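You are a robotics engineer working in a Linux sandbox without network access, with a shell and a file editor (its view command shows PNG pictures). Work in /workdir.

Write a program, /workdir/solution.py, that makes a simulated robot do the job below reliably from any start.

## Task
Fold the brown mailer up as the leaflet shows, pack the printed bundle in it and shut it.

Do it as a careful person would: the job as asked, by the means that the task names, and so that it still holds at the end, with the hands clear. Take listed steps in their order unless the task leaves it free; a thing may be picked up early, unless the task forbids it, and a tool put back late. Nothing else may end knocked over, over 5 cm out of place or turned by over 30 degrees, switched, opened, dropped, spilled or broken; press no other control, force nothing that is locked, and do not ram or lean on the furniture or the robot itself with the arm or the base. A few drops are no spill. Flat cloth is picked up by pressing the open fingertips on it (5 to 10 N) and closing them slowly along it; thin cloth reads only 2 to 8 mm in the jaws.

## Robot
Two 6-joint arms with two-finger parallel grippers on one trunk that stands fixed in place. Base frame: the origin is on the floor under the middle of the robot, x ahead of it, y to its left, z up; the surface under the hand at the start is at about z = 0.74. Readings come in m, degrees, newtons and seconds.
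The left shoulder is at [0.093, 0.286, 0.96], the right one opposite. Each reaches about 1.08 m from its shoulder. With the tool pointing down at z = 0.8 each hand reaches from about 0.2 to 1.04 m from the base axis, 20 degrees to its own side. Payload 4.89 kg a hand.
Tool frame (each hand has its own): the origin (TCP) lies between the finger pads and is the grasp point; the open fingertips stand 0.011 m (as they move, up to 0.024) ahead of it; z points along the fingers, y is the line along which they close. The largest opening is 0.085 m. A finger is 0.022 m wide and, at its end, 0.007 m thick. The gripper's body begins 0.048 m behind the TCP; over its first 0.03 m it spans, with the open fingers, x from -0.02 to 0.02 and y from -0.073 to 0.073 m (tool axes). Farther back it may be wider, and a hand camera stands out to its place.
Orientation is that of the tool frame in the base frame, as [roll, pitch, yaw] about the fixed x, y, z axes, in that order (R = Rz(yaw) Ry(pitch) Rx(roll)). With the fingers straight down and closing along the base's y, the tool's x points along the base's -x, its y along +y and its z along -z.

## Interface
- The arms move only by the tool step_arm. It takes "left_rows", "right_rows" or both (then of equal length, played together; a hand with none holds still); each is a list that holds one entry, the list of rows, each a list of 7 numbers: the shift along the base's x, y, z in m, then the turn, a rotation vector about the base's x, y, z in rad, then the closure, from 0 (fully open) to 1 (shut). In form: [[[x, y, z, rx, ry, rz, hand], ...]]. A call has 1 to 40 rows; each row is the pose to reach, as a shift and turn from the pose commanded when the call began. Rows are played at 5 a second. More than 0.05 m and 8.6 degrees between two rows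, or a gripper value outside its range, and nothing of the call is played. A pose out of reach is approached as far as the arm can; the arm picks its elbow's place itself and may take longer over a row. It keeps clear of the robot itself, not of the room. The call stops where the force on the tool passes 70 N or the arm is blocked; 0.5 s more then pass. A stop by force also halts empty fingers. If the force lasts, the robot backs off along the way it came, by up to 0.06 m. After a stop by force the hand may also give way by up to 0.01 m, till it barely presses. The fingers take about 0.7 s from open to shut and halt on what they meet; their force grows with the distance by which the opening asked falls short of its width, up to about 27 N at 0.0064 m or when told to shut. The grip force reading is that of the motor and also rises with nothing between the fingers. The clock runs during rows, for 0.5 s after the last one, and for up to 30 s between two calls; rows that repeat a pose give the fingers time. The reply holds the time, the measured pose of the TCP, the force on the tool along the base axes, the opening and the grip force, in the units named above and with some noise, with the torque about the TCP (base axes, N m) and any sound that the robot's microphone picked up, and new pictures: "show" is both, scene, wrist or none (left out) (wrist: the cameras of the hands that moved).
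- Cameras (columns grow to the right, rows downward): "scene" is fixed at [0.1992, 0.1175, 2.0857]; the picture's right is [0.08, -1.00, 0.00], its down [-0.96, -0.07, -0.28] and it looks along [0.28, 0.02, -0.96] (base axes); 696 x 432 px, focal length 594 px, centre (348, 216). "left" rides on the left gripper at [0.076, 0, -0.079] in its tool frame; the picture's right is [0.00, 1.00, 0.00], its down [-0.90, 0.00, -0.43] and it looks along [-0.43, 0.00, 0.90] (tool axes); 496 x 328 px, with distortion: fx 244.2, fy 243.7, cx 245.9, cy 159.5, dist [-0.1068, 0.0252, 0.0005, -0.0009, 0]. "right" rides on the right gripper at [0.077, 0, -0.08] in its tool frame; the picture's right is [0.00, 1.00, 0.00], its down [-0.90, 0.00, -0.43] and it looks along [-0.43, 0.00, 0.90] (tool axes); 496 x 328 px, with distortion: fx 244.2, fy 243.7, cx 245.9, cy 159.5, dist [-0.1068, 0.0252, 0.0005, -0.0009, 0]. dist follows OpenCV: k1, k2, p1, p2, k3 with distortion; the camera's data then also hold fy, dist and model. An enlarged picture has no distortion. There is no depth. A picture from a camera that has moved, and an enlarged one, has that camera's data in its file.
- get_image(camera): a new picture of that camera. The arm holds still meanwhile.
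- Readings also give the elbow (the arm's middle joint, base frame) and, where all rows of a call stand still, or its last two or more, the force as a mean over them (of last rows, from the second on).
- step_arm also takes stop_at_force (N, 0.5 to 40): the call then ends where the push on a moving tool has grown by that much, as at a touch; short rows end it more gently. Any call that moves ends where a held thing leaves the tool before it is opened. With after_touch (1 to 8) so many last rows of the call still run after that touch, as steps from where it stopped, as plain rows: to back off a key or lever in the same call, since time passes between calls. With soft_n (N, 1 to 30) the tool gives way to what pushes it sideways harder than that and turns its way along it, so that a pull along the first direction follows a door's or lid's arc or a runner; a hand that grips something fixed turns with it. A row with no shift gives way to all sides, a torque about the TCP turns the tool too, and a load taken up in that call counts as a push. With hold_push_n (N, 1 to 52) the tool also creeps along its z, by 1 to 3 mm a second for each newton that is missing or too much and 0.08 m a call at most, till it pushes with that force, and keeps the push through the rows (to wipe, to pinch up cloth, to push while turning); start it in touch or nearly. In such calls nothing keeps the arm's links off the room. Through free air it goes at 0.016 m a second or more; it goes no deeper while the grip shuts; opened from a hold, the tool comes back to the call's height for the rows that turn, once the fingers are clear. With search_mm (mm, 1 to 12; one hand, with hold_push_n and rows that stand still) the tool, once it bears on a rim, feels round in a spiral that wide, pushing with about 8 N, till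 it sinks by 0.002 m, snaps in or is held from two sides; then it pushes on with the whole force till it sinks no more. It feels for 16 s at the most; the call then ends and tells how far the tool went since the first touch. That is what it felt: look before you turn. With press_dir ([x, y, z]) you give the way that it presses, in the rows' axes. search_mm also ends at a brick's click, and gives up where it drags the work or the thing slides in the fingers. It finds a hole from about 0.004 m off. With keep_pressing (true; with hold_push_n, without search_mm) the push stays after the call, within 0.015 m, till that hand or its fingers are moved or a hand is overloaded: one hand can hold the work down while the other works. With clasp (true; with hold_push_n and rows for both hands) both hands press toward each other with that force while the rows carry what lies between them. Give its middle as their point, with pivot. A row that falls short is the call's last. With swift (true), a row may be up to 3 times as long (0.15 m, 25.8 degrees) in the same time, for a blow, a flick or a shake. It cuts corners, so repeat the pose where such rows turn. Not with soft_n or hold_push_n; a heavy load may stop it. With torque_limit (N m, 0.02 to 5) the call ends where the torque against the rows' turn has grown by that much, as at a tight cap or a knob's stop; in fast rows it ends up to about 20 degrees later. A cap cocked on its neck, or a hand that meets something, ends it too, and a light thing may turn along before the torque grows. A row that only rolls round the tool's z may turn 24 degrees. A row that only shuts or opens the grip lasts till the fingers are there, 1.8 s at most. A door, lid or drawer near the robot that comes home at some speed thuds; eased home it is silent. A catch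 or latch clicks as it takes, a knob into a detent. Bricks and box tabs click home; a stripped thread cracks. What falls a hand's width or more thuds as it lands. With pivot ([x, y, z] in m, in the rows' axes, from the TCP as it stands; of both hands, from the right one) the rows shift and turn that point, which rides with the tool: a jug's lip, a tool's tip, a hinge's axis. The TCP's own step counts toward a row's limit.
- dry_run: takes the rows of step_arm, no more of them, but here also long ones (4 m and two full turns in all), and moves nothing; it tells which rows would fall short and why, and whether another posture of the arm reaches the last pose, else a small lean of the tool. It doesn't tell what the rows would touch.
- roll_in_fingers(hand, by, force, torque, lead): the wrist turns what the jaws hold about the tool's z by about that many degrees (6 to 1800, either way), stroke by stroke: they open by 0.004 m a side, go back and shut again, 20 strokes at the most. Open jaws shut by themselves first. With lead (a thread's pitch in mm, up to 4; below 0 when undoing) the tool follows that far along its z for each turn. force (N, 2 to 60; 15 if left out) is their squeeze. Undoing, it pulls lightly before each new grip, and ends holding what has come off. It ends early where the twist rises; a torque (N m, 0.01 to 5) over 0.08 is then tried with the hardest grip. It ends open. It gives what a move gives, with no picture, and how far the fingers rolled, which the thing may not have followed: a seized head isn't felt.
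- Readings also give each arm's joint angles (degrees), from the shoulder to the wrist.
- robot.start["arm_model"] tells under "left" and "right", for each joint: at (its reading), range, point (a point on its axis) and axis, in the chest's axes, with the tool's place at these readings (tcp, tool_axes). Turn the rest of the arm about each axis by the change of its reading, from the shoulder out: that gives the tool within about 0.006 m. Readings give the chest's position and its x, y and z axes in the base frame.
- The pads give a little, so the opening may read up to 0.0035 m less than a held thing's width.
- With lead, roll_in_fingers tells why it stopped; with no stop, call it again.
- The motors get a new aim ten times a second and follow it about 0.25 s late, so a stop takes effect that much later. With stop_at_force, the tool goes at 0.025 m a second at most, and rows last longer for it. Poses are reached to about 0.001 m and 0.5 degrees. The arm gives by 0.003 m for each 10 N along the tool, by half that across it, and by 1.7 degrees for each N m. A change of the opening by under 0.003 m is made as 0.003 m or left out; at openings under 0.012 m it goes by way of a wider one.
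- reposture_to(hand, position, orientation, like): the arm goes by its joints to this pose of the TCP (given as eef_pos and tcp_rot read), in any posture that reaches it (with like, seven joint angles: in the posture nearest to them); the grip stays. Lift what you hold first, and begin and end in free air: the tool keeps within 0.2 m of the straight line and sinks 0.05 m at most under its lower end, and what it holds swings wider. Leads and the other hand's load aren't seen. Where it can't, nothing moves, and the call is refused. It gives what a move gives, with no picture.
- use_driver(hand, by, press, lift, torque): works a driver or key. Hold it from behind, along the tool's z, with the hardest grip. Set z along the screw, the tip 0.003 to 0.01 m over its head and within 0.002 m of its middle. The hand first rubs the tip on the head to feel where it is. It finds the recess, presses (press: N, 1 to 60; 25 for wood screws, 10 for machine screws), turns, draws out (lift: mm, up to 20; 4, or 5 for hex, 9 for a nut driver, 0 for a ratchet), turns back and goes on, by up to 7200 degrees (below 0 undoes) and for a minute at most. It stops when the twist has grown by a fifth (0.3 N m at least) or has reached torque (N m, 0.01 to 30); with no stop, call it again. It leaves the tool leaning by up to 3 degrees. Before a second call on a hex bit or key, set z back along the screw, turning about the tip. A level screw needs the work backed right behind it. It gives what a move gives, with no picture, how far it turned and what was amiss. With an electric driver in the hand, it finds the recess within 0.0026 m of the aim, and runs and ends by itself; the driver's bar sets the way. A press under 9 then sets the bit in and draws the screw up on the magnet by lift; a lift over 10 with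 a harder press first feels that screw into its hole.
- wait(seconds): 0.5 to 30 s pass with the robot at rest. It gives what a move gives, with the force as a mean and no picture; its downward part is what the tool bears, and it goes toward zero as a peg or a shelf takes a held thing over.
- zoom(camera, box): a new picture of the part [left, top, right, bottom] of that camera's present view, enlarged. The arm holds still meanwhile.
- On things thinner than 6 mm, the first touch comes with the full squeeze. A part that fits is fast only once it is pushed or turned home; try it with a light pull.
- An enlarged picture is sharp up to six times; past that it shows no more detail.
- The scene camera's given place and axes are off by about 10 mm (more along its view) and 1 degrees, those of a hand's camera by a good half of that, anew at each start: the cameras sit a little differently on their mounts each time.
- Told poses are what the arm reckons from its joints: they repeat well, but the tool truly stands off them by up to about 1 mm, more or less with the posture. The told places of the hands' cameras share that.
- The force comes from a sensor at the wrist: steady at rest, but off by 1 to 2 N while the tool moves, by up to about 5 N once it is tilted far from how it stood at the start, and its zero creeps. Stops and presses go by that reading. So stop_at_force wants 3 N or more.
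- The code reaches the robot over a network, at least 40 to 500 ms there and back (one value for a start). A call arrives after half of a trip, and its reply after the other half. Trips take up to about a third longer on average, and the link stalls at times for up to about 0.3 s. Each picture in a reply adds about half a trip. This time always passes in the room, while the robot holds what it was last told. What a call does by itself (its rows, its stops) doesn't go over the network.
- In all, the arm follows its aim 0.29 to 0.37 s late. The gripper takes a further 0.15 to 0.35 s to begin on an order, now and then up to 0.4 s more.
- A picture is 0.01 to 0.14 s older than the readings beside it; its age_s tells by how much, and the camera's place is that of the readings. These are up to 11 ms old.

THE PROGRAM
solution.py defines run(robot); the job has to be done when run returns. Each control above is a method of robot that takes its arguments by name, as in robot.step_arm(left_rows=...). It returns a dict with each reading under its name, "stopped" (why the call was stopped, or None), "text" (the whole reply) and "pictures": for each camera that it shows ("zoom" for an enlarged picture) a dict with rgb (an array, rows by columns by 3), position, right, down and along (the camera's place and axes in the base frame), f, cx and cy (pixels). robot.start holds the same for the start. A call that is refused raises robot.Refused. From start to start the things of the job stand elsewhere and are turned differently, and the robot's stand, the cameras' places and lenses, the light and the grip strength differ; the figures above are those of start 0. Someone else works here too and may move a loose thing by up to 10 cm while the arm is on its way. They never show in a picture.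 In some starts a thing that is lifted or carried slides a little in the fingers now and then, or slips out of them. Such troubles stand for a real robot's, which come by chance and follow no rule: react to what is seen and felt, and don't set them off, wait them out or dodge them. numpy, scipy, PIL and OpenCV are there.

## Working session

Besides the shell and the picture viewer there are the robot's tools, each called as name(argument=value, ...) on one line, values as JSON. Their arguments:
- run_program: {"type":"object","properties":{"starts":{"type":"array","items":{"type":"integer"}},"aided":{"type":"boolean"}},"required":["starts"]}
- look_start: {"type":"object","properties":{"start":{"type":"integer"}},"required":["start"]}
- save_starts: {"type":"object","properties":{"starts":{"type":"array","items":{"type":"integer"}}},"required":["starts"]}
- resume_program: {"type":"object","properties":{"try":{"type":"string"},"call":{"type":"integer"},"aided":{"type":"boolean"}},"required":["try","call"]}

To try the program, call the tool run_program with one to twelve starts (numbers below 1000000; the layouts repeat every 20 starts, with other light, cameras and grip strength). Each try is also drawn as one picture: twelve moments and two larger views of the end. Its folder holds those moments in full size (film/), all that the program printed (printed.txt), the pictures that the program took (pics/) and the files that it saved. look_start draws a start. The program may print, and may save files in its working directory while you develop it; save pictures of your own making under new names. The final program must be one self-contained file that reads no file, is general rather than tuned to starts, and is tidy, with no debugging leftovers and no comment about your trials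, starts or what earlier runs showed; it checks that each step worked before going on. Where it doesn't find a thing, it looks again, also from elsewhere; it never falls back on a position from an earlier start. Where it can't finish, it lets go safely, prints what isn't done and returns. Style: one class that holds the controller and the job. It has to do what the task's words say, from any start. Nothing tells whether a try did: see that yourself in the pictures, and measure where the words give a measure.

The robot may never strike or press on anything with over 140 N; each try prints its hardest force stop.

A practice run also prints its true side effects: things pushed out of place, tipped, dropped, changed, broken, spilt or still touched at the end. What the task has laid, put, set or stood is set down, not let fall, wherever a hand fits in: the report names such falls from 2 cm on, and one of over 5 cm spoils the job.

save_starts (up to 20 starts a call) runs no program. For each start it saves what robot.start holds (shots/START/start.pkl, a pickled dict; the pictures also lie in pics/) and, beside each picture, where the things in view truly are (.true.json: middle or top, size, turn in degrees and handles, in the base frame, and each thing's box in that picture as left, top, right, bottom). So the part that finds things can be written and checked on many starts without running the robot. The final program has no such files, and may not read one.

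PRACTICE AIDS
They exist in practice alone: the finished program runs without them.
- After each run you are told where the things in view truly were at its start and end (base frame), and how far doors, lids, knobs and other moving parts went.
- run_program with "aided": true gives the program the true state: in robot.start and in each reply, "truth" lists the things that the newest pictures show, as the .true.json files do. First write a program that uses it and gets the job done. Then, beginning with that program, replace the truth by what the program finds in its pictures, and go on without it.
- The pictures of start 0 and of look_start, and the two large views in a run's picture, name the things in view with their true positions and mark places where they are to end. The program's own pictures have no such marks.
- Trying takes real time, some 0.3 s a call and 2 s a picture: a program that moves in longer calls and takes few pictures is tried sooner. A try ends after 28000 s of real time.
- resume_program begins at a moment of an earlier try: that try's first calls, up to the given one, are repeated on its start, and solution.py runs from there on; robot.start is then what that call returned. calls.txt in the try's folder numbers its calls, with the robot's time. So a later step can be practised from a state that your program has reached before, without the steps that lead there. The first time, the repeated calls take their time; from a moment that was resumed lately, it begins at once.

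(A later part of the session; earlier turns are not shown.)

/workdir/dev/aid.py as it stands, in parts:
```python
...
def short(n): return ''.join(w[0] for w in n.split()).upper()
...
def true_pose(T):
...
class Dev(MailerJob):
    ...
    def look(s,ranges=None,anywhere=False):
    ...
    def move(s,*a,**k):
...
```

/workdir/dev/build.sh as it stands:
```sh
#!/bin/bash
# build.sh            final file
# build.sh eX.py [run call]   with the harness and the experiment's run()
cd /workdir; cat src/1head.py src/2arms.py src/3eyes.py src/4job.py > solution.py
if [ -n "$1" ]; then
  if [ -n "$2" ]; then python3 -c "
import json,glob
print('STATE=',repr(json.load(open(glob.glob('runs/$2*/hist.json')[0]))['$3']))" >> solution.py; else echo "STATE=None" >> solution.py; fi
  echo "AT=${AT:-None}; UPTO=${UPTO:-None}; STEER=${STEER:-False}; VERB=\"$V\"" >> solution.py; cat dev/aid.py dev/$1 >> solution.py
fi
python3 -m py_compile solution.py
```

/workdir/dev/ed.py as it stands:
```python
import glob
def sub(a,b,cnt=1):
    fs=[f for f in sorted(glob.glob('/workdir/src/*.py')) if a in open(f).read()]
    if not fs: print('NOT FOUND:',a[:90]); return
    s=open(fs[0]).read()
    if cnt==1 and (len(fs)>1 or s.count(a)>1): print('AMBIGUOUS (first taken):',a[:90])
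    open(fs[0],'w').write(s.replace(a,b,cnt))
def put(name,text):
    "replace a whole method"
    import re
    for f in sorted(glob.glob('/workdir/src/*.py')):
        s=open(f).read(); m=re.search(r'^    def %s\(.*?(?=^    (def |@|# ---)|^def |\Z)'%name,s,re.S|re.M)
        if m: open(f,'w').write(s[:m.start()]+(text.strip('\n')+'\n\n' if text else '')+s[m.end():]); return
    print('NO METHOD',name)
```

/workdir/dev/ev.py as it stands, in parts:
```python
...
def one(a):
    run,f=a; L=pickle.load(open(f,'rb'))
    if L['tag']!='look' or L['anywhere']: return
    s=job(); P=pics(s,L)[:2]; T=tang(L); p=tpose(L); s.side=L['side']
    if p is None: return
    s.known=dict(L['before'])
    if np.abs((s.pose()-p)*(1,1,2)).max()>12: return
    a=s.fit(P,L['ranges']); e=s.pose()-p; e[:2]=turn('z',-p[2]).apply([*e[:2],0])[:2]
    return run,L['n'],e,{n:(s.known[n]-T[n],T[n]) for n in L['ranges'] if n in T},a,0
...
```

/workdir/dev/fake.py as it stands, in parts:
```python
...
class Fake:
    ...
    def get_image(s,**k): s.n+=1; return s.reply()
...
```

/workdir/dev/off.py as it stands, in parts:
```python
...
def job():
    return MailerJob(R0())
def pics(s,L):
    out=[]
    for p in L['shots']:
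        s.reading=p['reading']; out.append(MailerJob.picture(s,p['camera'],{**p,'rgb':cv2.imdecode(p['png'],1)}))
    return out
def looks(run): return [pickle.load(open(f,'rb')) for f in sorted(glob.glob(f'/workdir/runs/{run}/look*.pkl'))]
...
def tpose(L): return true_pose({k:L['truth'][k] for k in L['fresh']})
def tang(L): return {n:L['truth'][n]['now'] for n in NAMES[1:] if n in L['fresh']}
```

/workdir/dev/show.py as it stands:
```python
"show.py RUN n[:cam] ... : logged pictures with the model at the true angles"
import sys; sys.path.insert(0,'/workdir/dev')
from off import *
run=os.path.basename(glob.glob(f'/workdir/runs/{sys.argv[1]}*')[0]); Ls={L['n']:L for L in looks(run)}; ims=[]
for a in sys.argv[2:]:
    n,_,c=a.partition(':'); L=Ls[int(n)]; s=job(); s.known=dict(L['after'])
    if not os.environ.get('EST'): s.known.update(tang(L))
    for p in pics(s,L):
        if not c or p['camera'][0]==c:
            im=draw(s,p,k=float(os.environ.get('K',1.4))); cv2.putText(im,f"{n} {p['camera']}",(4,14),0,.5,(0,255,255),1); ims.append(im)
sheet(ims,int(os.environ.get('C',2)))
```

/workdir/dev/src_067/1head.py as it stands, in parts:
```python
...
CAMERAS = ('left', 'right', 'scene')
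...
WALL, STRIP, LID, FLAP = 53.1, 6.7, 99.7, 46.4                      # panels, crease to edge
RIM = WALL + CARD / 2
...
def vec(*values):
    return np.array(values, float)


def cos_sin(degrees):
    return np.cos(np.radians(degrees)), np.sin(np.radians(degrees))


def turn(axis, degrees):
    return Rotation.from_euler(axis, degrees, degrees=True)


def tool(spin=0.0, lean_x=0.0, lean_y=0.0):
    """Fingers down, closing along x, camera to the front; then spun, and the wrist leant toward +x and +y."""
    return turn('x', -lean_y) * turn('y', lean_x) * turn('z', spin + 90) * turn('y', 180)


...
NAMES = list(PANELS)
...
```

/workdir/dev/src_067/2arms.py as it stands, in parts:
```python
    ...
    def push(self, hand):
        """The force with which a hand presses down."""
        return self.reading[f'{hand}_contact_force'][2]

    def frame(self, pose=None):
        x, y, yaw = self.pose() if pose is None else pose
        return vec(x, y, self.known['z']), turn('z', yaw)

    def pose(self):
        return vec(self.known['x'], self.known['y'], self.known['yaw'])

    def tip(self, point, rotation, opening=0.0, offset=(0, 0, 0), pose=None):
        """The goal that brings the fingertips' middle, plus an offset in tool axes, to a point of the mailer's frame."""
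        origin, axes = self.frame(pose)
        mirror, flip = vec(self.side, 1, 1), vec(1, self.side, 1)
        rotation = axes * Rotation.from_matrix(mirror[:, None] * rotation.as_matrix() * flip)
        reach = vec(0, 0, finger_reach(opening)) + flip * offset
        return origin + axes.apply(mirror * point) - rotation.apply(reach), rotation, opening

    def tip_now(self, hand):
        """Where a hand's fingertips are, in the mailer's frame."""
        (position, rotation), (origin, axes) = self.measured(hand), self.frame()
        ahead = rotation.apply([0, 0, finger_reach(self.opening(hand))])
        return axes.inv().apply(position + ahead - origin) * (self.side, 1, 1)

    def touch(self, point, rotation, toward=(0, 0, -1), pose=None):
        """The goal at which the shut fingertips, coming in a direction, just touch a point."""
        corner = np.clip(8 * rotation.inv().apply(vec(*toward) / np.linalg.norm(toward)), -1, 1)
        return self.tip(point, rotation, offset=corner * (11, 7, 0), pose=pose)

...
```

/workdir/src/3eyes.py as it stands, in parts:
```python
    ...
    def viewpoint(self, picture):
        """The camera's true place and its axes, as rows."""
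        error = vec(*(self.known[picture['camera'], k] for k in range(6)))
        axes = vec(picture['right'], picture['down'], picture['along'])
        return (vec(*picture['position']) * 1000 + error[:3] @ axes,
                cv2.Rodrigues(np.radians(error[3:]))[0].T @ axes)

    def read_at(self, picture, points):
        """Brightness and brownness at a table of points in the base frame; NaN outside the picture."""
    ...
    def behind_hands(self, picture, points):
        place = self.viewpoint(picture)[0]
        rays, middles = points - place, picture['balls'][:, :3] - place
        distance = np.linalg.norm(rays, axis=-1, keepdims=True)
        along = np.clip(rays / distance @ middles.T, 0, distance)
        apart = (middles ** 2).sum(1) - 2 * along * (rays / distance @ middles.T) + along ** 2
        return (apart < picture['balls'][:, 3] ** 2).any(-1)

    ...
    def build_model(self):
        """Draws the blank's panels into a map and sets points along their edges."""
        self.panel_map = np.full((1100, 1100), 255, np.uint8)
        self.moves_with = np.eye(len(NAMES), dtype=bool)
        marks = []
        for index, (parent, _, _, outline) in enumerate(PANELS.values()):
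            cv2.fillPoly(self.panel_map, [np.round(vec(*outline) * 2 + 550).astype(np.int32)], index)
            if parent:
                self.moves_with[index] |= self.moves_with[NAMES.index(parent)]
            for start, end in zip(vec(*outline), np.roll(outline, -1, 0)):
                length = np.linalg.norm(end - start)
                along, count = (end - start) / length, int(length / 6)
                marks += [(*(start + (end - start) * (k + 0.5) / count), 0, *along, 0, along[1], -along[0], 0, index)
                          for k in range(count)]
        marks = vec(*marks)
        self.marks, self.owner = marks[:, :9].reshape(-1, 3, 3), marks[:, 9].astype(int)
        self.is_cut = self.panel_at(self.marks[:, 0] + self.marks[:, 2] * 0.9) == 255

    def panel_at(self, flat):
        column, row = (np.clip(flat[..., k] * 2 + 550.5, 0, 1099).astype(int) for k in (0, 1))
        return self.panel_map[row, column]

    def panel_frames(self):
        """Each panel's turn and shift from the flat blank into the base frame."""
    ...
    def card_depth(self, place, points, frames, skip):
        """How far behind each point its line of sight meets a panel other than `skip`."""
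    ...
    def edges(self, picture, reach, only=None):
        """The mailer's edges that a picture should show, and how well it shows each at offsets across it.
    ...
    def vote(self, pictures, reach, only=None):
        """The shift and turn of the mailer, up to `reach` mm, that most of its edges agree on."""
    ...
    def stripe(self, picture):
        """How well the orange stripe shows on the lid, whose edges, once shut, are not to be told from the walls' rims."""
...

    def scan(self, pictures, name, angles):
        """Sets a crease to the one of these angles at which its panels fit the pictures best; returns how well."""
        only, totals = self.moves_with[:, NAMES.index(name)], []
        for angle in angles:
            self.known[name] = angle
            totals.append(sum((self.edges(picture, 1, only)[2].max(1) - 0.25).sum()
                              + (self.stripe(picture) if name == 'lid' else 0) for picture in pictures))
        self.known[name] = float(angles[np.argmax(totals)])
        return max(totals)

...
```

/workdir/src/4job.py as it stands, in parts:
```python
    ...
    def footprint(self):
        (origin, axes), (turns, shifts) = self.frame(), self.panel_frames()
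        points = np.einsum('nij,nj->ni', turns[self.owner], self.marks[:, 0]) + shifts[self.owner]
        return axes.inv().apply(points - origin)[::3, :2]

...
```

View /workdir/runs/072_start29/film.png

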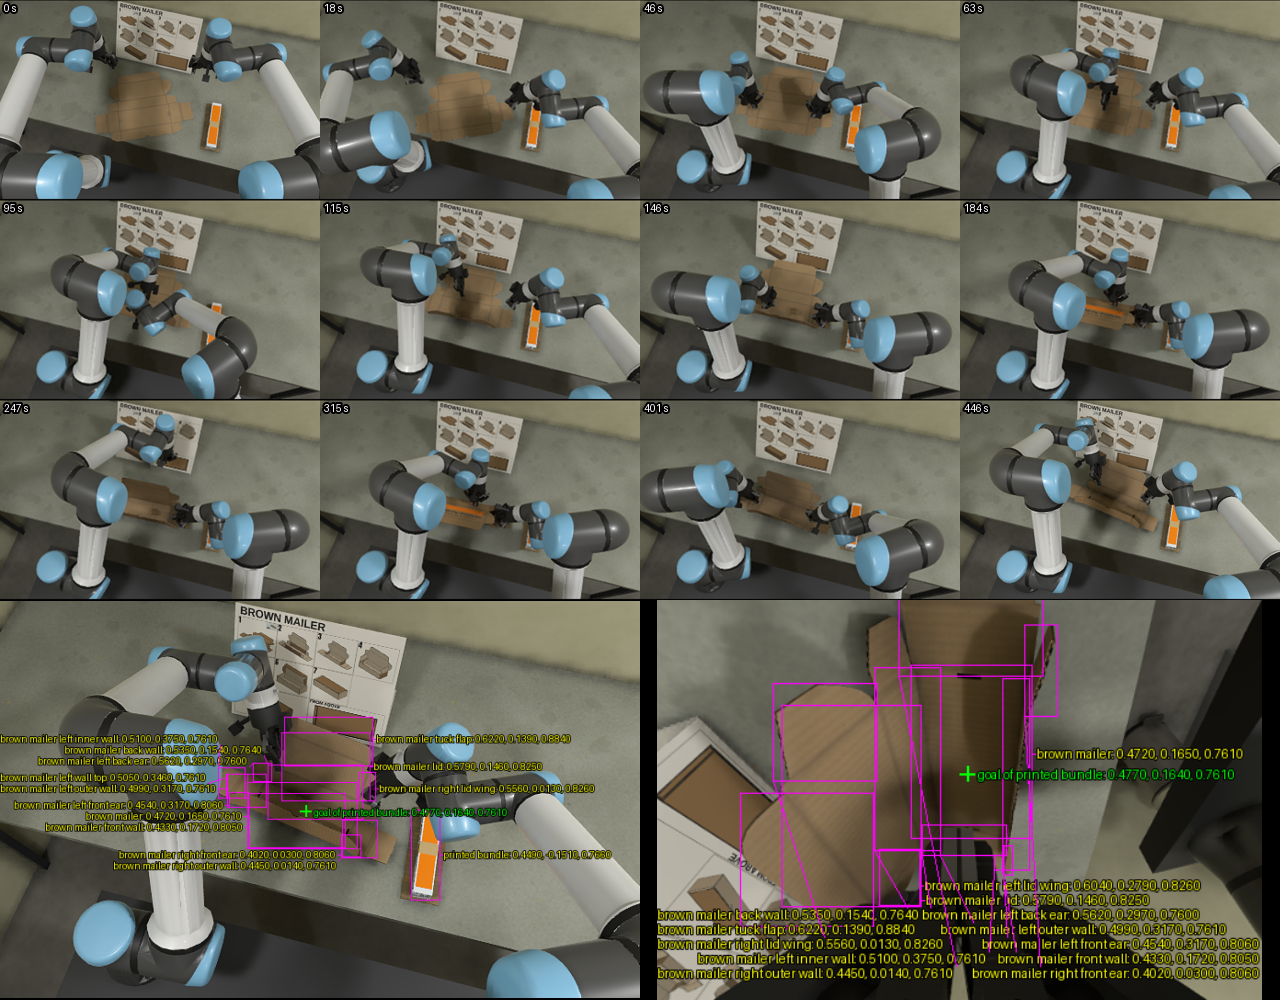

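```bash
cd /workdir && python3 dev/show.py 072_start29 83 91 && cp dev/a.png dev/b.png && python3 dev/show.py 072_start38 73 81; cat dev/curves.py
```

```text
from off import *
cases=[a.split(':') for a in sys.argv[1:]]; ims=[]
for run,n,name in cases:
    name=[k for k in NAMES if short(k)==name][0]
    L=pickle.load(open(f'/workdir/runs/{run}/look{int(n):03d}.pkl','rb')); s=job(); s.known=dict(L['after']); s.known.update(tang(L)); P=pics(s,L); t=s.known[name]
    A=np.arange(0,125,2.); g=np.full((240,320,3),255,'uint8'); cv2.line(g,(int(t*2.5),0),(int(t*2.5),240),(0,0,0))
    for k,p in enumerate(P):
        s.known[name]=t; fr=s.panel_frames(); i=NAMES.index(name); c=fr[0][i]@np.r_[np.mean(PANELS[name][3],0),0]+fr[1][i]; q=uv(s,p,c[None])[0]
        im=p['rgb'][...,::-1]; im=np.clip(im*(125/im.mean()),0,255).astype('uint8')
        ims.append(cv2.resize(cv2.getRectSubPix(im,(128,96),tuple(map(float,np.nan_to_num(q,nan=200)))),(320,240),interpolation=cv2.INTER_CUBIC))
        sc=[]
        for a in A:
            s.known[name]=a; w,_,m=s.edges(p,1,s.moves_with[:,i]); sc.append((m.max(1)-.25).sum())
        cv2.polylines(g,[np.c_[A*2.5,170-(np.array(sc)-np.median(sc))*20].astype('int32')],False,((255,0,0),(0,0,255))[k])
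    ims.append(g)
sheet(ims,3)
```

View /workdir/dev/b.png

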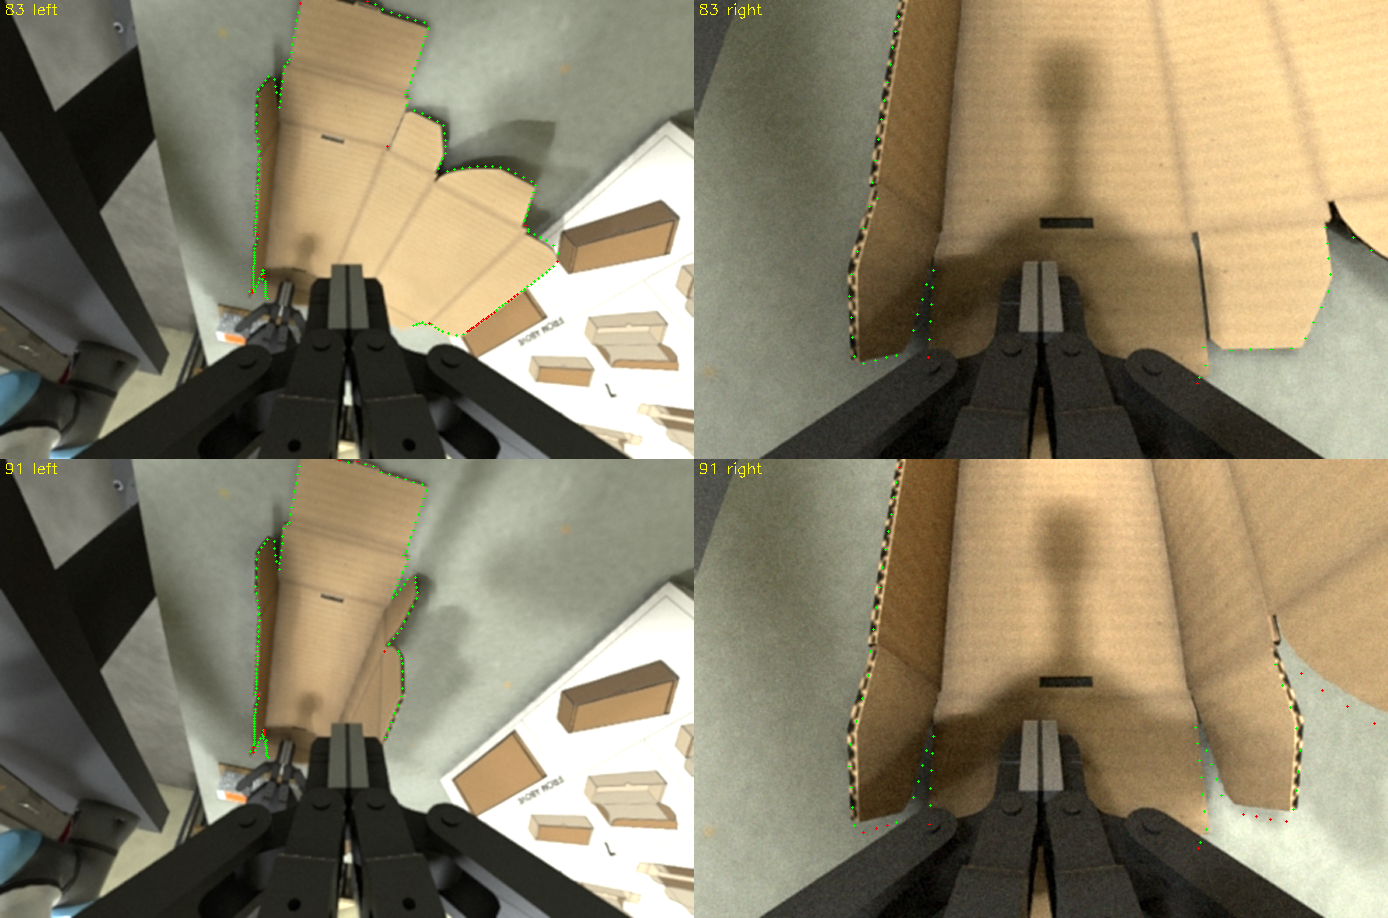

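View /workdir/dev/a.png

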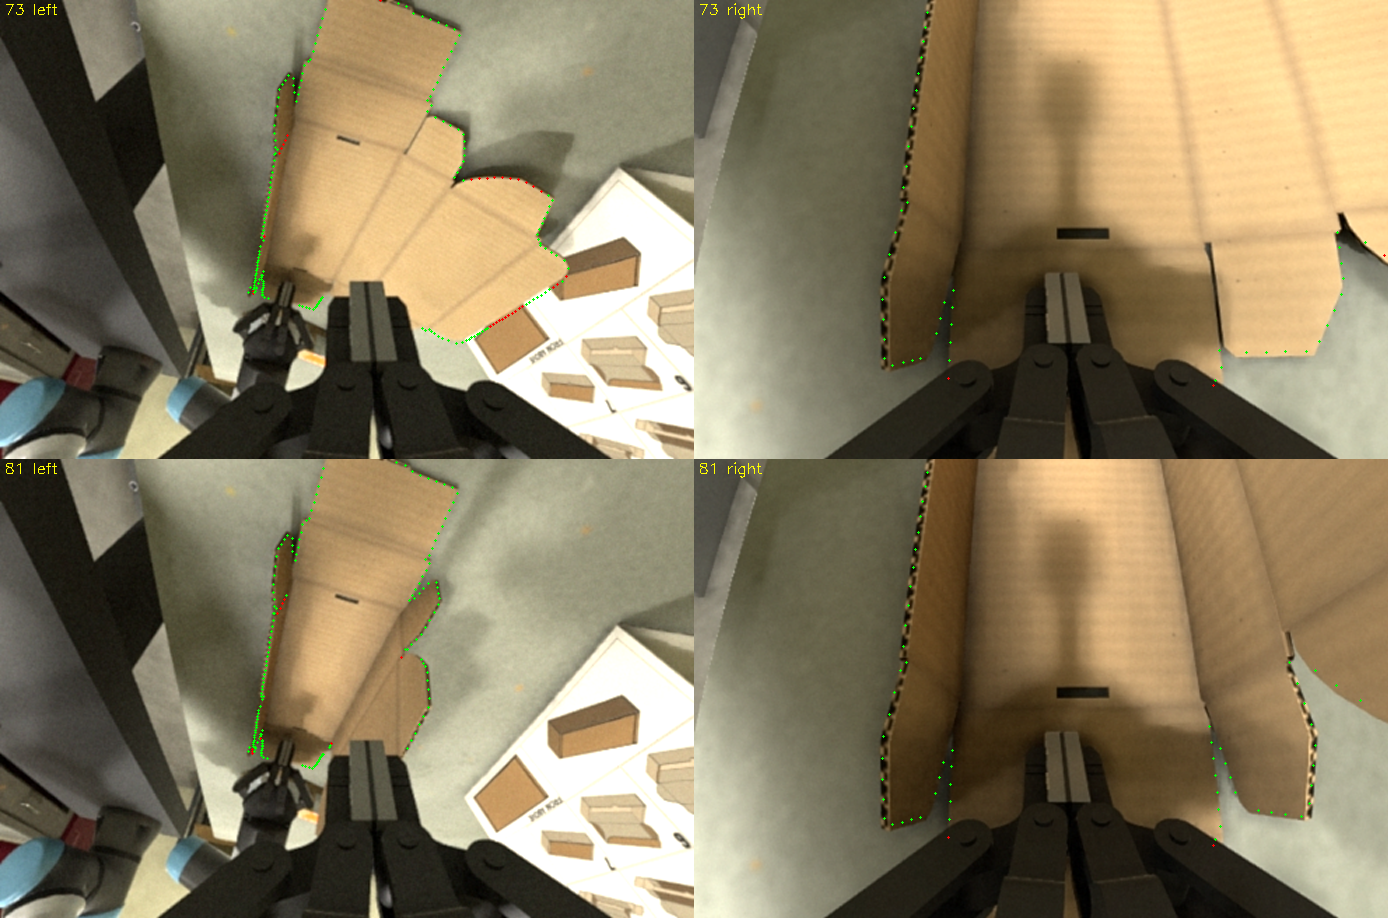

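```bash
cd /workdir/dev && cat > t1.py <<'EOF'
from off import *
for run,n in (('072_start29',91),('072_start38',81),('072_start33',0)):
    Ls=looks(run); L=[l for l in Ls if l['n']==n][0] if n else [l for l in Ls if l.get('ranges',{}).get('back wall')==(0,124)][0]
    s=job(); s.known=dict(L['before']); P=pics(s,L); i=NAMES.index('back wall')
    print(run,L['n'],'pose change',s.vote(P,12,~s.moves_with[:,i]), s.pose()-tpose(L))
    flat=np.stack(np.meshgrid(np.arange(-240,241,12.),np.arange(-102,250,12.),[0]),-1).reshape(-1,3); pan=s.panel_at(flat); flat=flat[pan<255]; pan=pan[pan<255]
    for a in (20,30,38,41,44,60,70,80,86,88,90,100,120):
        s.known['back wall']=a; t,sh=s.panel_frames(); pts=np.einsum('nij,nj->ni',t[pan],flat)+sh[pan]; out=[]
        for p in P:
            b=s.read_at(p,pts[None])[0,:,1]; b[s.behind_hands(p,pts)]=np.nan; m=s.moves_with[pan,i]
            out.append('edge %5.1f  steady %s  moving %s'%((s.edges(p,1,s.moves_with[:,i])[2].max(1)-.25).sum(),np.nanpercentile(b[~m],[5,50,95]),np.nanpercentile(b[m],[5,25,50,95])))
        print(a,*out,sep=' | ')
EOF
python3 t1.py
```

```text
072_start29 91 pose change [-1.  -3.   0.3] [ 0.8  2.7 -0.2]
20 | edge -18.2  steady [0.9 1.  2. ]  moving [-0.1 -0.1 -0.   1.3] | edge   0.4  steady [-0.   0.2  1.2]  moving [-0.3  0.1  0.1  0.2]
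30 | edge -14.7  steady [0.9 1.  2. ]  moving [-0.1 -0.1 -0.   1.3] | edge  -1.0  steady [-0.   0.2  1.2]  moving [-0.8  0.1  0.1  0.2]
38 | edge  -2.1  steady [0.9 1.  2. ]  moving [-0.1 -0.   0.   1.3] | edge  -1.1  steady [-0.   0.2  1.2]  moving [-0.9  0.   0.1  0.2]
41 | edge   6.5  steady [0.9 1.  2. ]  moving [-0.1 -0.   0.   1.3] | edge  -1.5  steady [-0.   0.2  1.2]  moving [-0.9  0.1  0.1  0.2]
44 | edge   4.5  steady [0.9 1.  2. ]  moving [-0.1 -0.   0.   1.3] | edge  -1.6  steady [-0.   0.2  1.2]  moving [-0.8  0.1  0.1  0.2]
60 | edge  -7.8  steady [0.9 1.  2. ]  moving [-0.1 -0.   0.1  1.1] | edge  -2.0  steady [-0.   0.2  1.2]  moving [-0.4  0.1  0.1  0.2]
70 | edge  -6.8  steady [0.9 1.  2. ]  moving [-0.1 -0.   0.9  1. ] | edge  -1.3  steady [-0.   0.2  1.2]  moving [-0.   0.   0.1  0.2]
80 | edge  -5.0  steady [0.9 1.  2. ]  moving [-0.   0.3  1.   1.1] | edge  -0.0  steady [-0.   0.2  1.2]  moving [-0.3  0.1  0.1  0.2]
86 | edge  -3.4  steady [0.9 1.  2. ]  moving [-0.   0.9  1.   1.1] | edge  -0.4  steady [-0.   0.2  1.2]  moving [-0.   0.1  0.1  0.2]
88 | edge   1.1  steady [0.9 1.  2. ]  moving [0.4 0.9 1.  1.1] | edge  -1.2  steady [-0.   0.2  1.2]  moving [-0.5  0.1  0.1  0.2]
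90 | edge   5.3  steady [0.9 1.  2. ]  moving [0.9 1.  1.  1. ] | edge  -3.1  steady [-0.   0.2  1.2]  moving [-0.6  0.1  0.1  0.2]
100 | edge  -9.3  steady [0.9 1.  2. ]  moving [0.9 0.9 1.  1. ] | edge  -3.3  steady [-0.   0.2  1.2]  moving [-0.9  0.1  0.1  0.2]
120 | edge -13.9  steady [0.9 1.  2. ]  moving [-0.2  0.4  0.9  1.2] | edge  -5.0  steady [-0.   0.2  1.2]  moving [-0.1 -0.   0.   0.2]
072_start38 81 pose change [0. 1. 0.] [ 0.2  1.  -0.2]
20 | edge -14.4  steady [0.9 1.  1.8]  moving [-0.1 -0.1 -0.   1.1] | edge  -1.1  steady [0.1 0.3 1.3]  moving [-0.   0.2  0.2  0.3]
30 | edge -15.1  steady [0.9 1.  1.8]  moving [-0.1 -0.1 -0.   1.2] | edge  -0.9  steady [0.1 0.3 1.3]  moving [-0.3  0.2  0.2  0.3]
38 | edge -13.6  steady [0.9 1.  1.8]  moving [-0.1 -0.1 -0.   1.2] | edge  -1.3  steady [0.1 0.3 1.3]  moving [-0.2  0.2  0.2  0.3]
41 | edge  -9.7  steady [0.9 1.  1.8]  moving [-0.1 -0.1  0.   1.3] | edge  -1.2  steady [0.1 0.3 1.3]  moving [-0.2  0.2  0.2  0.3]
44 | edge  -3.9  steady [0.9 1.  1.8]  moving [-0.1 -0.1  0.1  1.3] | edge  -1.1  steady [0.1 0.3 1.3]  moving [-0.2  0.2  0.2  0.3]
60 | edge  -5.9  steady [0.9 1.  1.8]  moving [-0.1 -0.   1.   1.1] | edge  -0.4  steady [0.1 0.3 1.3]  moving [0.1 0.2 0.2 0.3]
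70 | edge  -5.9  steady [0.9 1.  1.8]  moving [-0.1 -0.   1.   1.1] | edge   0.9  steady [0.1 0.3 1.3]  moving [0.1 0.1 0.2 0.3]
80 | edge  -3.2  steady [0.9 1.  1.8]  moving [-0.   1.   1.   1.1] | edge   1.4  steady [0.1 0.3 1.3]  moving [0.1 0.2 0.2 0.3]
86 | edge   3.3  steady [0.9 1.  1.8]  moving [0.6 1.  1.  1.1] | edge   0.7  steady [0.1 0.3 1.3]  moving [0.1 0.2 0.2 0.3]
88 | edge   6.8  steady [0.9 1.  1.8]  moving [0.9 1.  1.  1.1] | edge   0.5  steady [0.1 0.3 1.3]  moving [0.1 0.2 0.2 0.3]
90 | edge  -1.5  steady [0.9 1.  1.8]  moving [1.  1.  1.  1.1] | edge  -0.3  steady [0.1 0.3 1.3]  moving [0.1 0.1 0.2 0.3]
100 | edge  -7.8  steady [0.9 1.  1.8]  moving [0.9 1.  1.  1.1] | edge  -3.8  steady [0.1 0.3 1.3]  moving [-0.3  0.2  0.2  0.3]
120 | edge  -6.2  steady [0.9 1.  1.8]  moving [-0.1  0.3  0.9  1.3] | edge  -4.5  steady [0.1 0.3 1.3]  moving [-0.1 -0.   0.1  0.4]
072_start33 82 pose change [ 0. -1.  0.] [ 0.9 -0.1 -0. ]
20 | edge -15.1  steady [0.8 1.  2.1]  moving [-0.1 -0.1 -0.   1. ] | edge  -1.1  steady [-0.   0.1  1.2]  moving [-0.2  0.   0.1  0.1]
30 | edge -16.9  steady [0.8 1.  2.1]  moving [-0.1 -0.1 -0.   1. ] | edge  -1.9  steady [-0.   0.1  1.2]  moving [-0.4  0.   0.1  0.1]
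38 | edge -11.7  steady [0.8 1.  2.1]  moving [-0.1 -0.1  0.   1.2] | edge  -2.5  steady [-0.   0.1  1.2]  moving [-0.3  0.   0.1  0.2]
41 | edge -10.5  steady [0.8 1.  2.1]  moving [-0.1 -0.1 -0.   1.2] | edge  -2.6  steady [-0.   0.1  1.2]  moving [-0.4  0.   0.1  0.2]
44 | edge -10.4  steady [0.8 1.  2.1]  moving [-0.1 -0.1  0.   1.2] | edge  -2.6  steady [-0.   0.1  1.2]  moving [-0.4  0.   0.1  0.2]
60 | edge  -5.4  steady [0.8 1.  2.1]  moving [-0.1 -0.1  0.   1.1] | edge  -2.4  steady [-0.   0.1  1.2]  moving [-0.7  0.   0.1  0.2]
70 | edge  -6.8  steady [0.8 1.  2.1]  moving [-0.1 -0.   0.8  1. ] | edge  -1.6  steady [-0.   0.1  1.2]  moving [-0.1  0.1  0.1  0.2]
80 | edge  -4.0  steady [0.8 1.  2.1]  moving [-0.1  0.2  0.9  1. ] | edge  -0.8  steady [-0.   0.1  1.2]  moving [-0.1  0.   0.1  0.2]
86 | edge  -1.4  steady [0.8 1.  2.1]  moving [0.1 0.9 0.9 1. ] | edge  -0.2  steady [-0.   0.1  1.2]  moving [0.  0.1 0.1 0.2]
88 | edge   9.5  steady [0.8 1.  2.1]  moving [0.9 0.9 0.9 1. ] | edge  -0.5  steady [-0.   0.1  1.2]  moving [-0.   0.1  0.1  0.2]
90 | edge  -6.4  steady [0.8 1.  2.1]  moving [0.9 0.9 0.9 1. ] | edge  -2.8  steady [-0.   0.1  1.2]  moving [-0.1  0.1  0.1  0.2]
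100 | edge  -5.5  steady [0.8 1.  2.1]  moving [0.9 0.9 0.9 1. ] | edge  -3.6  steady [-0.   0.1  1.2]  moving [-0.9  0.   0.1  0.2]
120 | edge -12.9  steady [0.8 1.  2.1]  moving [-0.3 -0.   0.9  1.1] | edge  -6.0  steady [-0.   0.1  1.2]  moving [-0.1 -0.   0.   0.1]
```

```bash
cd /workdir && (cd dev; time python3 ev.py 072 070 067 > /tmp/ev_before.txt; tail -40 /tmp/ev_before.txt)
```

```text
072_start29 91   [-0.4  0.3  0.1] BW 88-46 a0.62
072_start29 99   [-0.4  0.3  0.2] BW 88-46 a0.62
072_start29 107   [-0.5  0.2  0.2] BW 88-47 a0.61
072_start29 115   [-0.6  0.4  0.2] BW 88-47 a0.62
072_start33 48   [ 0.7 -0.3 -0. ] FW 87+4 a0.88
072_start33 341   [0.3 0.1 0. ] L 91-6 a0.96
072_start35 194   [ 2.4 -1.3  0.4] a0.93
072_start35 340   [ 0.3 -0.5  0. ] L 91-6 a0.96
072_start36 258   [ 0.4 -2.8 -1.6] a0.74
072_start36 356   [ 0.7  0.5 -0.1] L 91-6 a0.96
072_start37 282   [ 0.8 -2.3  0.5] a0.94
072_start37 305   [ 1.1 -2.7  0.6] a0.93
072_start37 320   [ 0.1 -2.3  0.2] TF 81+1 a0.84
072_start37 345   [ 0.3 -0.2  0.2] L 91-6 a0.97
072_start38 81   [-1.5 -0.4 -0.2] BW 88+27 a0.50
072_start39 258   [-0.7 -2.8 -1.5] a0.68
072_start39 348   [-0.3  0.5 -0.1] L 91-6 a0.96
072_start40 260   [-0.9 -3.2 -1.1] a0.63
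070_start27 143   [-0.2  1.1  0.4] LFE 90+5 a0.92
070_start27 340   [-0.2  0.2  0.4] L 91-7 a0.96
070_start28 330   [-0.5  0.3 -0.3] L 91-6 a0.96
070_start31 294   [ 1.2 -2.3  0.3] a0.92
070_start31 314   [-0.1 -3.   0.2] a0.89
070_start31 334   [-0.8 -0.4  0.4] L 90-4 a0.97
070_start32 82   [-3.  -0.4  0.2] BW 19-0 a0.80
070_start32 151   [-0.6  1.2  0.1] LFE 91+4 a0.86
070_start32 257   [-1.5 -4.9 -2.1] a0.72
070_start32 354   [-0.7  0.1 -0.2] L 91-5 a0.96
067_start1 357   [ 0.4 -0.7 -0.2] L 91-5 a0.96
067_start2 78   [-1.   2.6 -1. ] BW 19-1 a0.90
067_start2 117   [-0.7  0.8 -0.3] RFE 96+12 a0.83
067_start2 249   [-1.8  1.3 -0.3] a0.60
067_start2 353   [-1.7  0.3 -0.4] L 91-5 a0.96
067_start3 249   [ 0.1 -3.  -1.2] a0.66
067_start3 340   [-0.2  0.1  0.2] L 91-6 a0.97
067_start6 131   [-1.2 -2.2 -0.1] LFE -9+0 LBE -13-2 a0.94
067_start6 263   [-1.5 -2.7 -1. ] a0.73
067_start6 327   [-0.7 -2.4 -0.2] a0.93
067_start6 367   [-1.1 -1.5 -0.3] L 91-5 a0.96
656 rms 0.76 1.0 0.34 angles 1.99 agree 0.90 min 0.50
real	3m57.797s
user	7m37.751s
sys	0m3.529s
```

```bash
cd /workdir && PYTHONPATH=dev python3 - <<'EOF'
from ed import *
sub('''        """Draws the blank's panels into a map and sets points along their edges."""''','''        """Draws the blank's panels into a map and sets points along their edges and over their faces."""''')
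sub('''        self.is_cut = self.panel_at(self.marks[:, 0] + self.marks[:, 2] * 0.9) == 255
''','''        self.is_cut = self.panel_at(self.marks[:, 0] + self.marks[:, 2] * 0.9) == 255
        grid = np.stack(np.meshgrid(np.arange(-230, 231, 10.0), np.arange(-98, 250, 10.0), [0]), -1).reshape(-1, 3)
        self.faces = grid[self.panel_at(grid) < 255]
''')
sub('''    def scan(self, pictures, name, angles):
''','''    def cover(self, picture, only):
        """By how much these panels, where nothing else of the mailer is in line with them, fall on brown rather than off it."""
        frames, place, owner = self.panel_frames(), self.viewpoint(picture)[0], self.panel_at(self.faces)
        points = np.einsum('nij,nj->ni', frames[0][owner], self.faces) + frames[1][owner]
        brown = self.read_at(picture, points[None])[0, :, 1]
        seen = np.isfinite(brown) & ~self.behind_hands(picture, points)
        others, chosen = brown[seen & ~only[owner]], seen & only[owner]
        if len(others) < 20 or not chosen.any():
            return 0
        points, owner, brown = points[chosen], owner[chosen], brown[chosen]
        facing = np.abs(((points - place) * frames[0][owner, :, 2]).sum(1)) / np.linalg.norm(points - place, axis=1)
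        alone = np.isinf(self.card_depth(place, points, frames, owner))
        return (alone * facing * np.clip(4 * (brown - np.percentile(others, 35)) + 2, -1, 1)).sum()

    def scan(self, pictures, name, angles):
''')
sub('''            totals.append(sum((self.edges(picture, 1, only)[2].max(1) - 0.25).sum()
                              + (self.stripe(picture) if name == 'lid' else 0) for picture in pictures))''',
'''            totals.append(sum((self.edges(picture, 1, only)[2].max(1) - 0.25).sum() + 0.2 * self.cover(picture, only)
                              + (self.stripe(picture) if name == 'lid' else 0) for picture in pictures))''')
EOF
sed -i "s/    if L\['tag'\]!='look' or L\['anywhere'\]: return/    if L['tag']!='look' or L['anywhere'] or (os.environ.get('ONLY') and not any(os.environ['ONLY'] in k for k in L['ranges'])): return/" dev/ev.py
cd dev; time ONLY=' ' python3 ev.py 072 070 067
```

```text
072_start29 83   [-2.7  0.   0.1] BW 19+1 a0.78
072_start33 48   [ 0.7 -0.3 -0. ] FW 87+4 a0.88
072_start37 143   [0.1 1.  0.3] LFE 91+4 a0.92
072_start37 320   [ 0.1 -2.3  0.2] TF 81+1 a0.84
070_start27 143   [-0.2  1.1  0.4] LFE 90+5 a0.92
070_start27 177   [0.1 1.1 0.2] LOW 35-4 a0.88
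070_start32 82   [-3.  -0.4  0.2] BW 19-0 a0.80
070_start32 151   [-0.6  1.2  0.1] LFE 91+4 a0.86
067_start2 78   [-1.   2.6 -1. ] BW 19-1 a0.90
067_start2 117   [-0.7  0.8 -0.3] RFE 96+12 a0.83
067_start6 131   [-1.2 -2.2 -0.1] LFE -9+0 LBE -13-2 a0.94
301 rms 0.77 0.96 0.32 angles 1.35 agree 0.88 min 0.67
real	4m41.716s
user	9m5.187s
sys	0m1.207s
```

```bash
cd /workdir && sed -n 330,352p runs/072_start40/calls.txt | cut -c1-200; python3 - <<'EOF'
import sys; sys.path.insert(0,'/workdir/dev')
from off import *
for L in looks('072_start40'):
    if L['n']>=262 and L['n']<=350:
        p=tpose(L); s=job(); s.known=dict(L['after'])
        b=L['truth'].get('printed bundle'); 
        bb=turn('z',-p[2]).apply([*(vec(*b['centre'][:2])*1000-p[:2]),0])[:2] if 'printed bundle' in L['fresh'] else None
        print(L['n'],L['tag'],p,s.pose()-p,{short(k):round(v) for k,v in tang(L).items() if short(k) in 'L LLW RLW TF BW FW'.split()},bb,b['yaw']-p[2] if bb is not None else '',{short(k):round(v) for k,v in s.known.items() if k in NAMES and short(k) in 'L LLW RLW TF BW'.split()})
EOF
python3 dev/show.py 072_start40 338 345
```

```text
330 710.6 s step_arm
331 712.4 s step_arm
332 712.6 s get_image
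333 712.9 s get_image
334 716.6 s step_arm
335 721.0 s step_arm
336 725.0 s step_arm
337 725.2 s get_image
338 725.5 s get_image
339 726.8 s step_arm
340 732.8 s step_arm
341 734.4 s step_arm
342 738.5 s step_arm
343 740.6 s step_arm
344 740.8 s get_image
345 741.1 s get_image
346 744.6 s step_arm
347 747.7 s step_arm
348 747.8 s get_image
349 748.1 s get_image
350 750.3 s step_arm
351 751.9 s step_arm
352 756.0 s step_arm
268 look [471. 285. -90.] [-1.   0.6  0.1] {'TF': 1, 'LLW': -1, 'RLW': 0} [-2. -4.] 180.0 {'BW': 88, 'L': 2, 'TF': 0, 'LLW': 0, 'RLW': 0}
270 bundle [471. 285. -90.] [-1.   0.6  0.1] {'TF': 1, 'LLW': -1, 'RLW': 0} [-2. -4.] 180.0 {'BW': 88, 'L': 2, 'TF': 0, 'LLW': 0, 'RLW': 0}
273 look [470.7 285.  -89.9] [ 0.1 -0.6 -0.1] {'FW': 89, 'BW': 89, 'L': 1, 'TF': 1, 'LLW': -1, 'RLW': 0} [-2.  -3.7] 179.89528533480996 {'BW': 89, 'L': 1, 'TF': 0, 'LLW': 0, 'RLW': 0}
279 look [470.7 285.  -89.9] [-0.4  0.2 -0. ] {'FW': 89, 'BW': 89, 'L': 1, 'TF': 1, 'LLW': -1, 'RLW': 0} [-2.  -3.7] 179.89528533480996 {'BW': 89, 'L': 1, 'TF': 0, 'LLW': 0, 'RLW': 0}
286 look [470.7 285.  -89.9] [-0.6 -0.9  0.2] {'FW': 89, 'BW': 90, 'L': 0, 'TF': 1, 'LLW': 82, 'RLW': 0} [-3.  -3.7] 179.89528533480996 {'BW': 90, 'L': 0, 'TF': 0, 'LLW': 80, 'RLW': 0}
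293 look [470.7 285.  -89.9] [-0.6 -0.7  0.2] {'FW': 89, 'BW': 89, 'L': -1, 'TF': 1, 'LLW': 87, 'RLW': 0} [-3.  -3.7] 179.89528533480996 {'BW': 89, 'L': -1, 'TF': 0, 'LLW': 85, 'RLW': 0}
298 look [470.7 285.2 -90.1] [-0.8 -1.2  0.3] {'FW': 89, 'BW': 89, 'L': -1, 'TF': 1, 'LLW': 87, 'RLW': 0} [-2.8 -3.7] 180.10414366205225 {'BW': 89, 'L': -2, 'TF': 0, 'LLW': 85, 'RLW': 0}
302 look [470.7 285.2 -90.1] [-1.6 -1.5  0.5] {'FW': 89, 'BW': 89, 'L': -1, 'TF': 1, 'LLW': 87, 'RLW': 0} [-2.8 -3.7] 180.10414366205225 {'BW': 89, 'L': -2, 'TF': 0, 'LLW': 85, 'RLW': 0}
309 look [470.7 285.2 -90.1] [-0.9 -0.8  0.1] {'FW': 89, 'BW': 90, 'L': 0, 'TF': 1, 'LLW': 87, 'RLW': 80} [-2.8 -3.7] 180.10414366205225 {'BW': 90, 'L': -1, 'TF': 0, 'LLW': 86, 'RLW': 80}
314 look [470.7 285.2 -90.1] [-0.7 -0.9  0.2] {'FW': 89, 'BW': 90, 'L': 0, 'TF': 1, 'LLW': 87, 'RLW': 80} [-2.8 -3.7] 180.10414366205225 {'BW': 91, 'L': -2, 'TF': 0, 'LLW': 86, 'RLW': 79}
318 look [470.7 285.2 -90.1] [-1.7 -1.3  0.6] {'FW': 89, 'BW': 90, 'L': 0, 'TF': 1, 'LLW': 87, 'RLW': 80} [-2.8 -3.7] 180.10414366205225 {'BW': 90, 'L': -1, 'TF': 0, 'LLW': 86, 'RLW': 78}
326 look [470.7 285.2 -90.1] [-1.1 -0.2  0.2] {'FW': 90, 'BW': 90, 'L': 1, 'TF': 24, 'LLW': 87, 'RLW': 80} [-2.8 -2.7] 180.10414366205225 {'BW': 91, 'L': -1, 'TF': 26, 'LLW': 87, 'RLW': 79}
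333 look [470.7 285.2 -90.1] [-1.  -0.1  0.1] {'FW': 90, 'BW': 89, 'L': -1, 'TF': 82, 'LLW': 87, 'RLW': 80} [-2.8 -2.7] 180.10414366205225 {'BW': 88, 'L': 1, 'TF': 81, 'LLW': 90, 'RLW': 79}
338 look [471.3 285.1 -90.2] [-2.   0.   0.5] {'BW': 89, 'L': -1, 'TF': 82, 'LLW': 87, 'RLW': 80} [-2.9 -3.4] 180.15113850040484 {'BW': 89, 'L': 1, 'TF': 83, 'LLW': 88, 'RLW': 80}
345 look [462.3 287.  -87.5] [-0.6  0.2 -0.4] {'TF': 82, 'LLW': 87, 'RLW': 80} [-0.8  3.7] 177.5202362081829 {'BW': 91, 'L': 89, 'TF': 84, 'LLW': 86, 'RLW': 79}
349 look [462.4 287.  -87.6] [-0.8 -0.   0.5] {'FW': 90, 'BW': 91, 'L': 12, 'TF': 82, 'LLW': 87, 'RLW': 80} [-0.8  3.6] 177.55618519122663 {'BW': 91, 'L': 91, 'TF': 86, 'LLW': 86, 'RLW': 79}
```

View /workdir/dev/a.png

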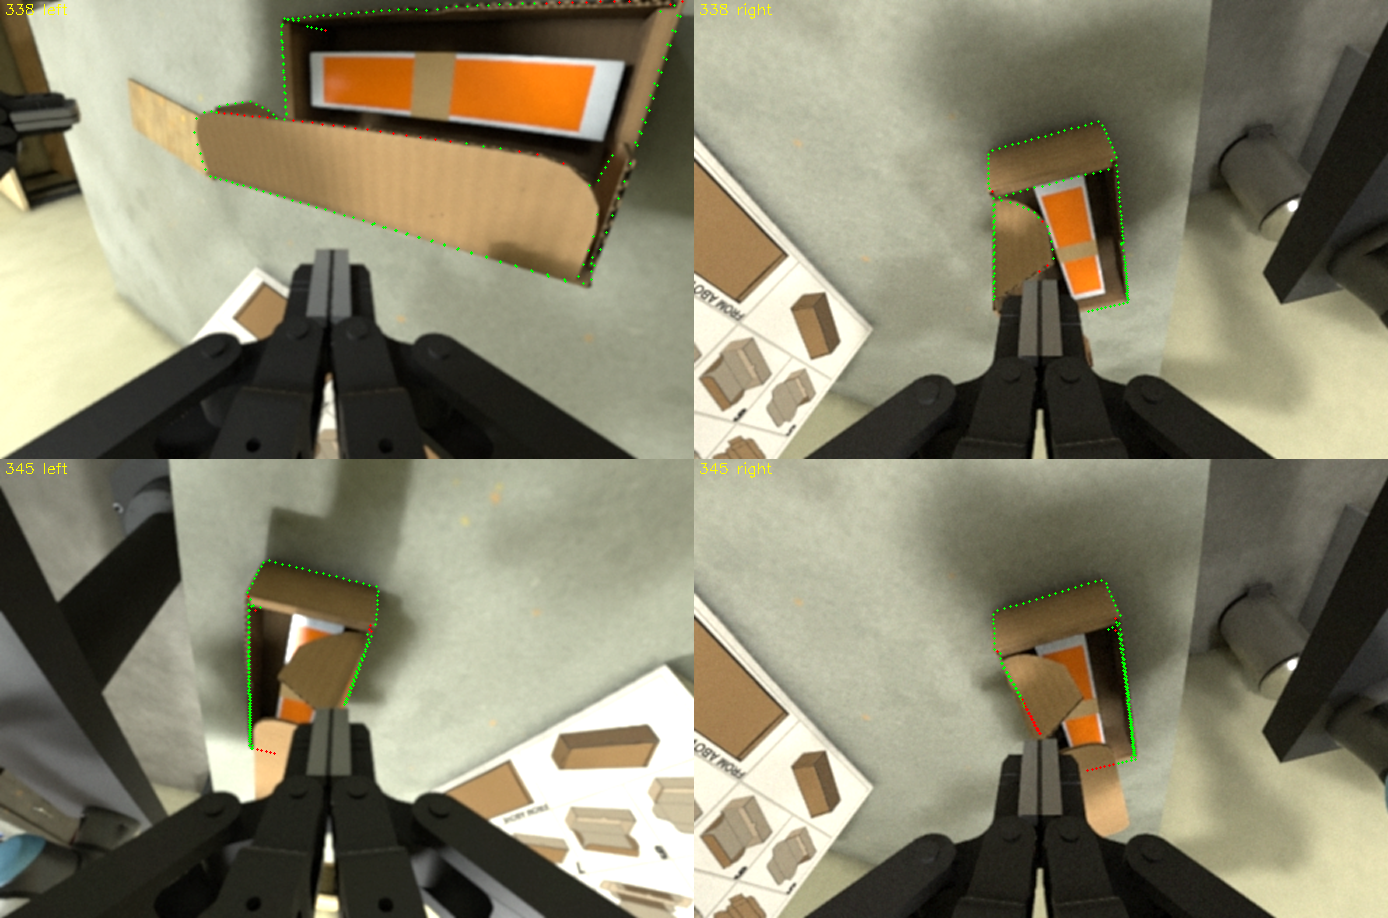

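```bash
cd /workdir && cat > dev/e2.py <<'EOF'
def run(robot):
    s=Dev(robot); s.side=1
    def corner(slope, press=1.0):
        cos, sin = cos_sin(slope)
        return s.touch((-40, 52 - LID * cos, RIM + LID * sin + 1.5 - press), tool(0, -35))
    s.move(holder=[s.tip((-170, 0, 210), tool(0, -25)), corner(90, -45)], rest=1)
    s.look(); rest = 90 - s.known['lid']
    s.move(holder=corner(rest, -12))
    for slope in np.linspace(rest,39,15):
        s.move(holder=corner(slope,3),step=5,rest=1); s.robot.fresh={}; s.robot.get_image(camera='right'); T=s.robot.fresh; p=true_pose(T)
        print(f'\n{slope:.0f}',s.tip_now('left'),s.frame()[1].inv().apply(s.reading['left_contact_force']),*[f"{short(n)}{T[n]['now']:.1f}" for n in ('lid','back wall','left lid wing','right lid wing') if n in T],p-s.pose(),T.get('printed bundle',{}).get('centre'),end='')
        if s.push('left')>35: break
    for c in CAMERAS: robot.get_image(camera=c)
EOF
dev/build.sh e2.py 072_start40 335
```

```text
(no output)
```

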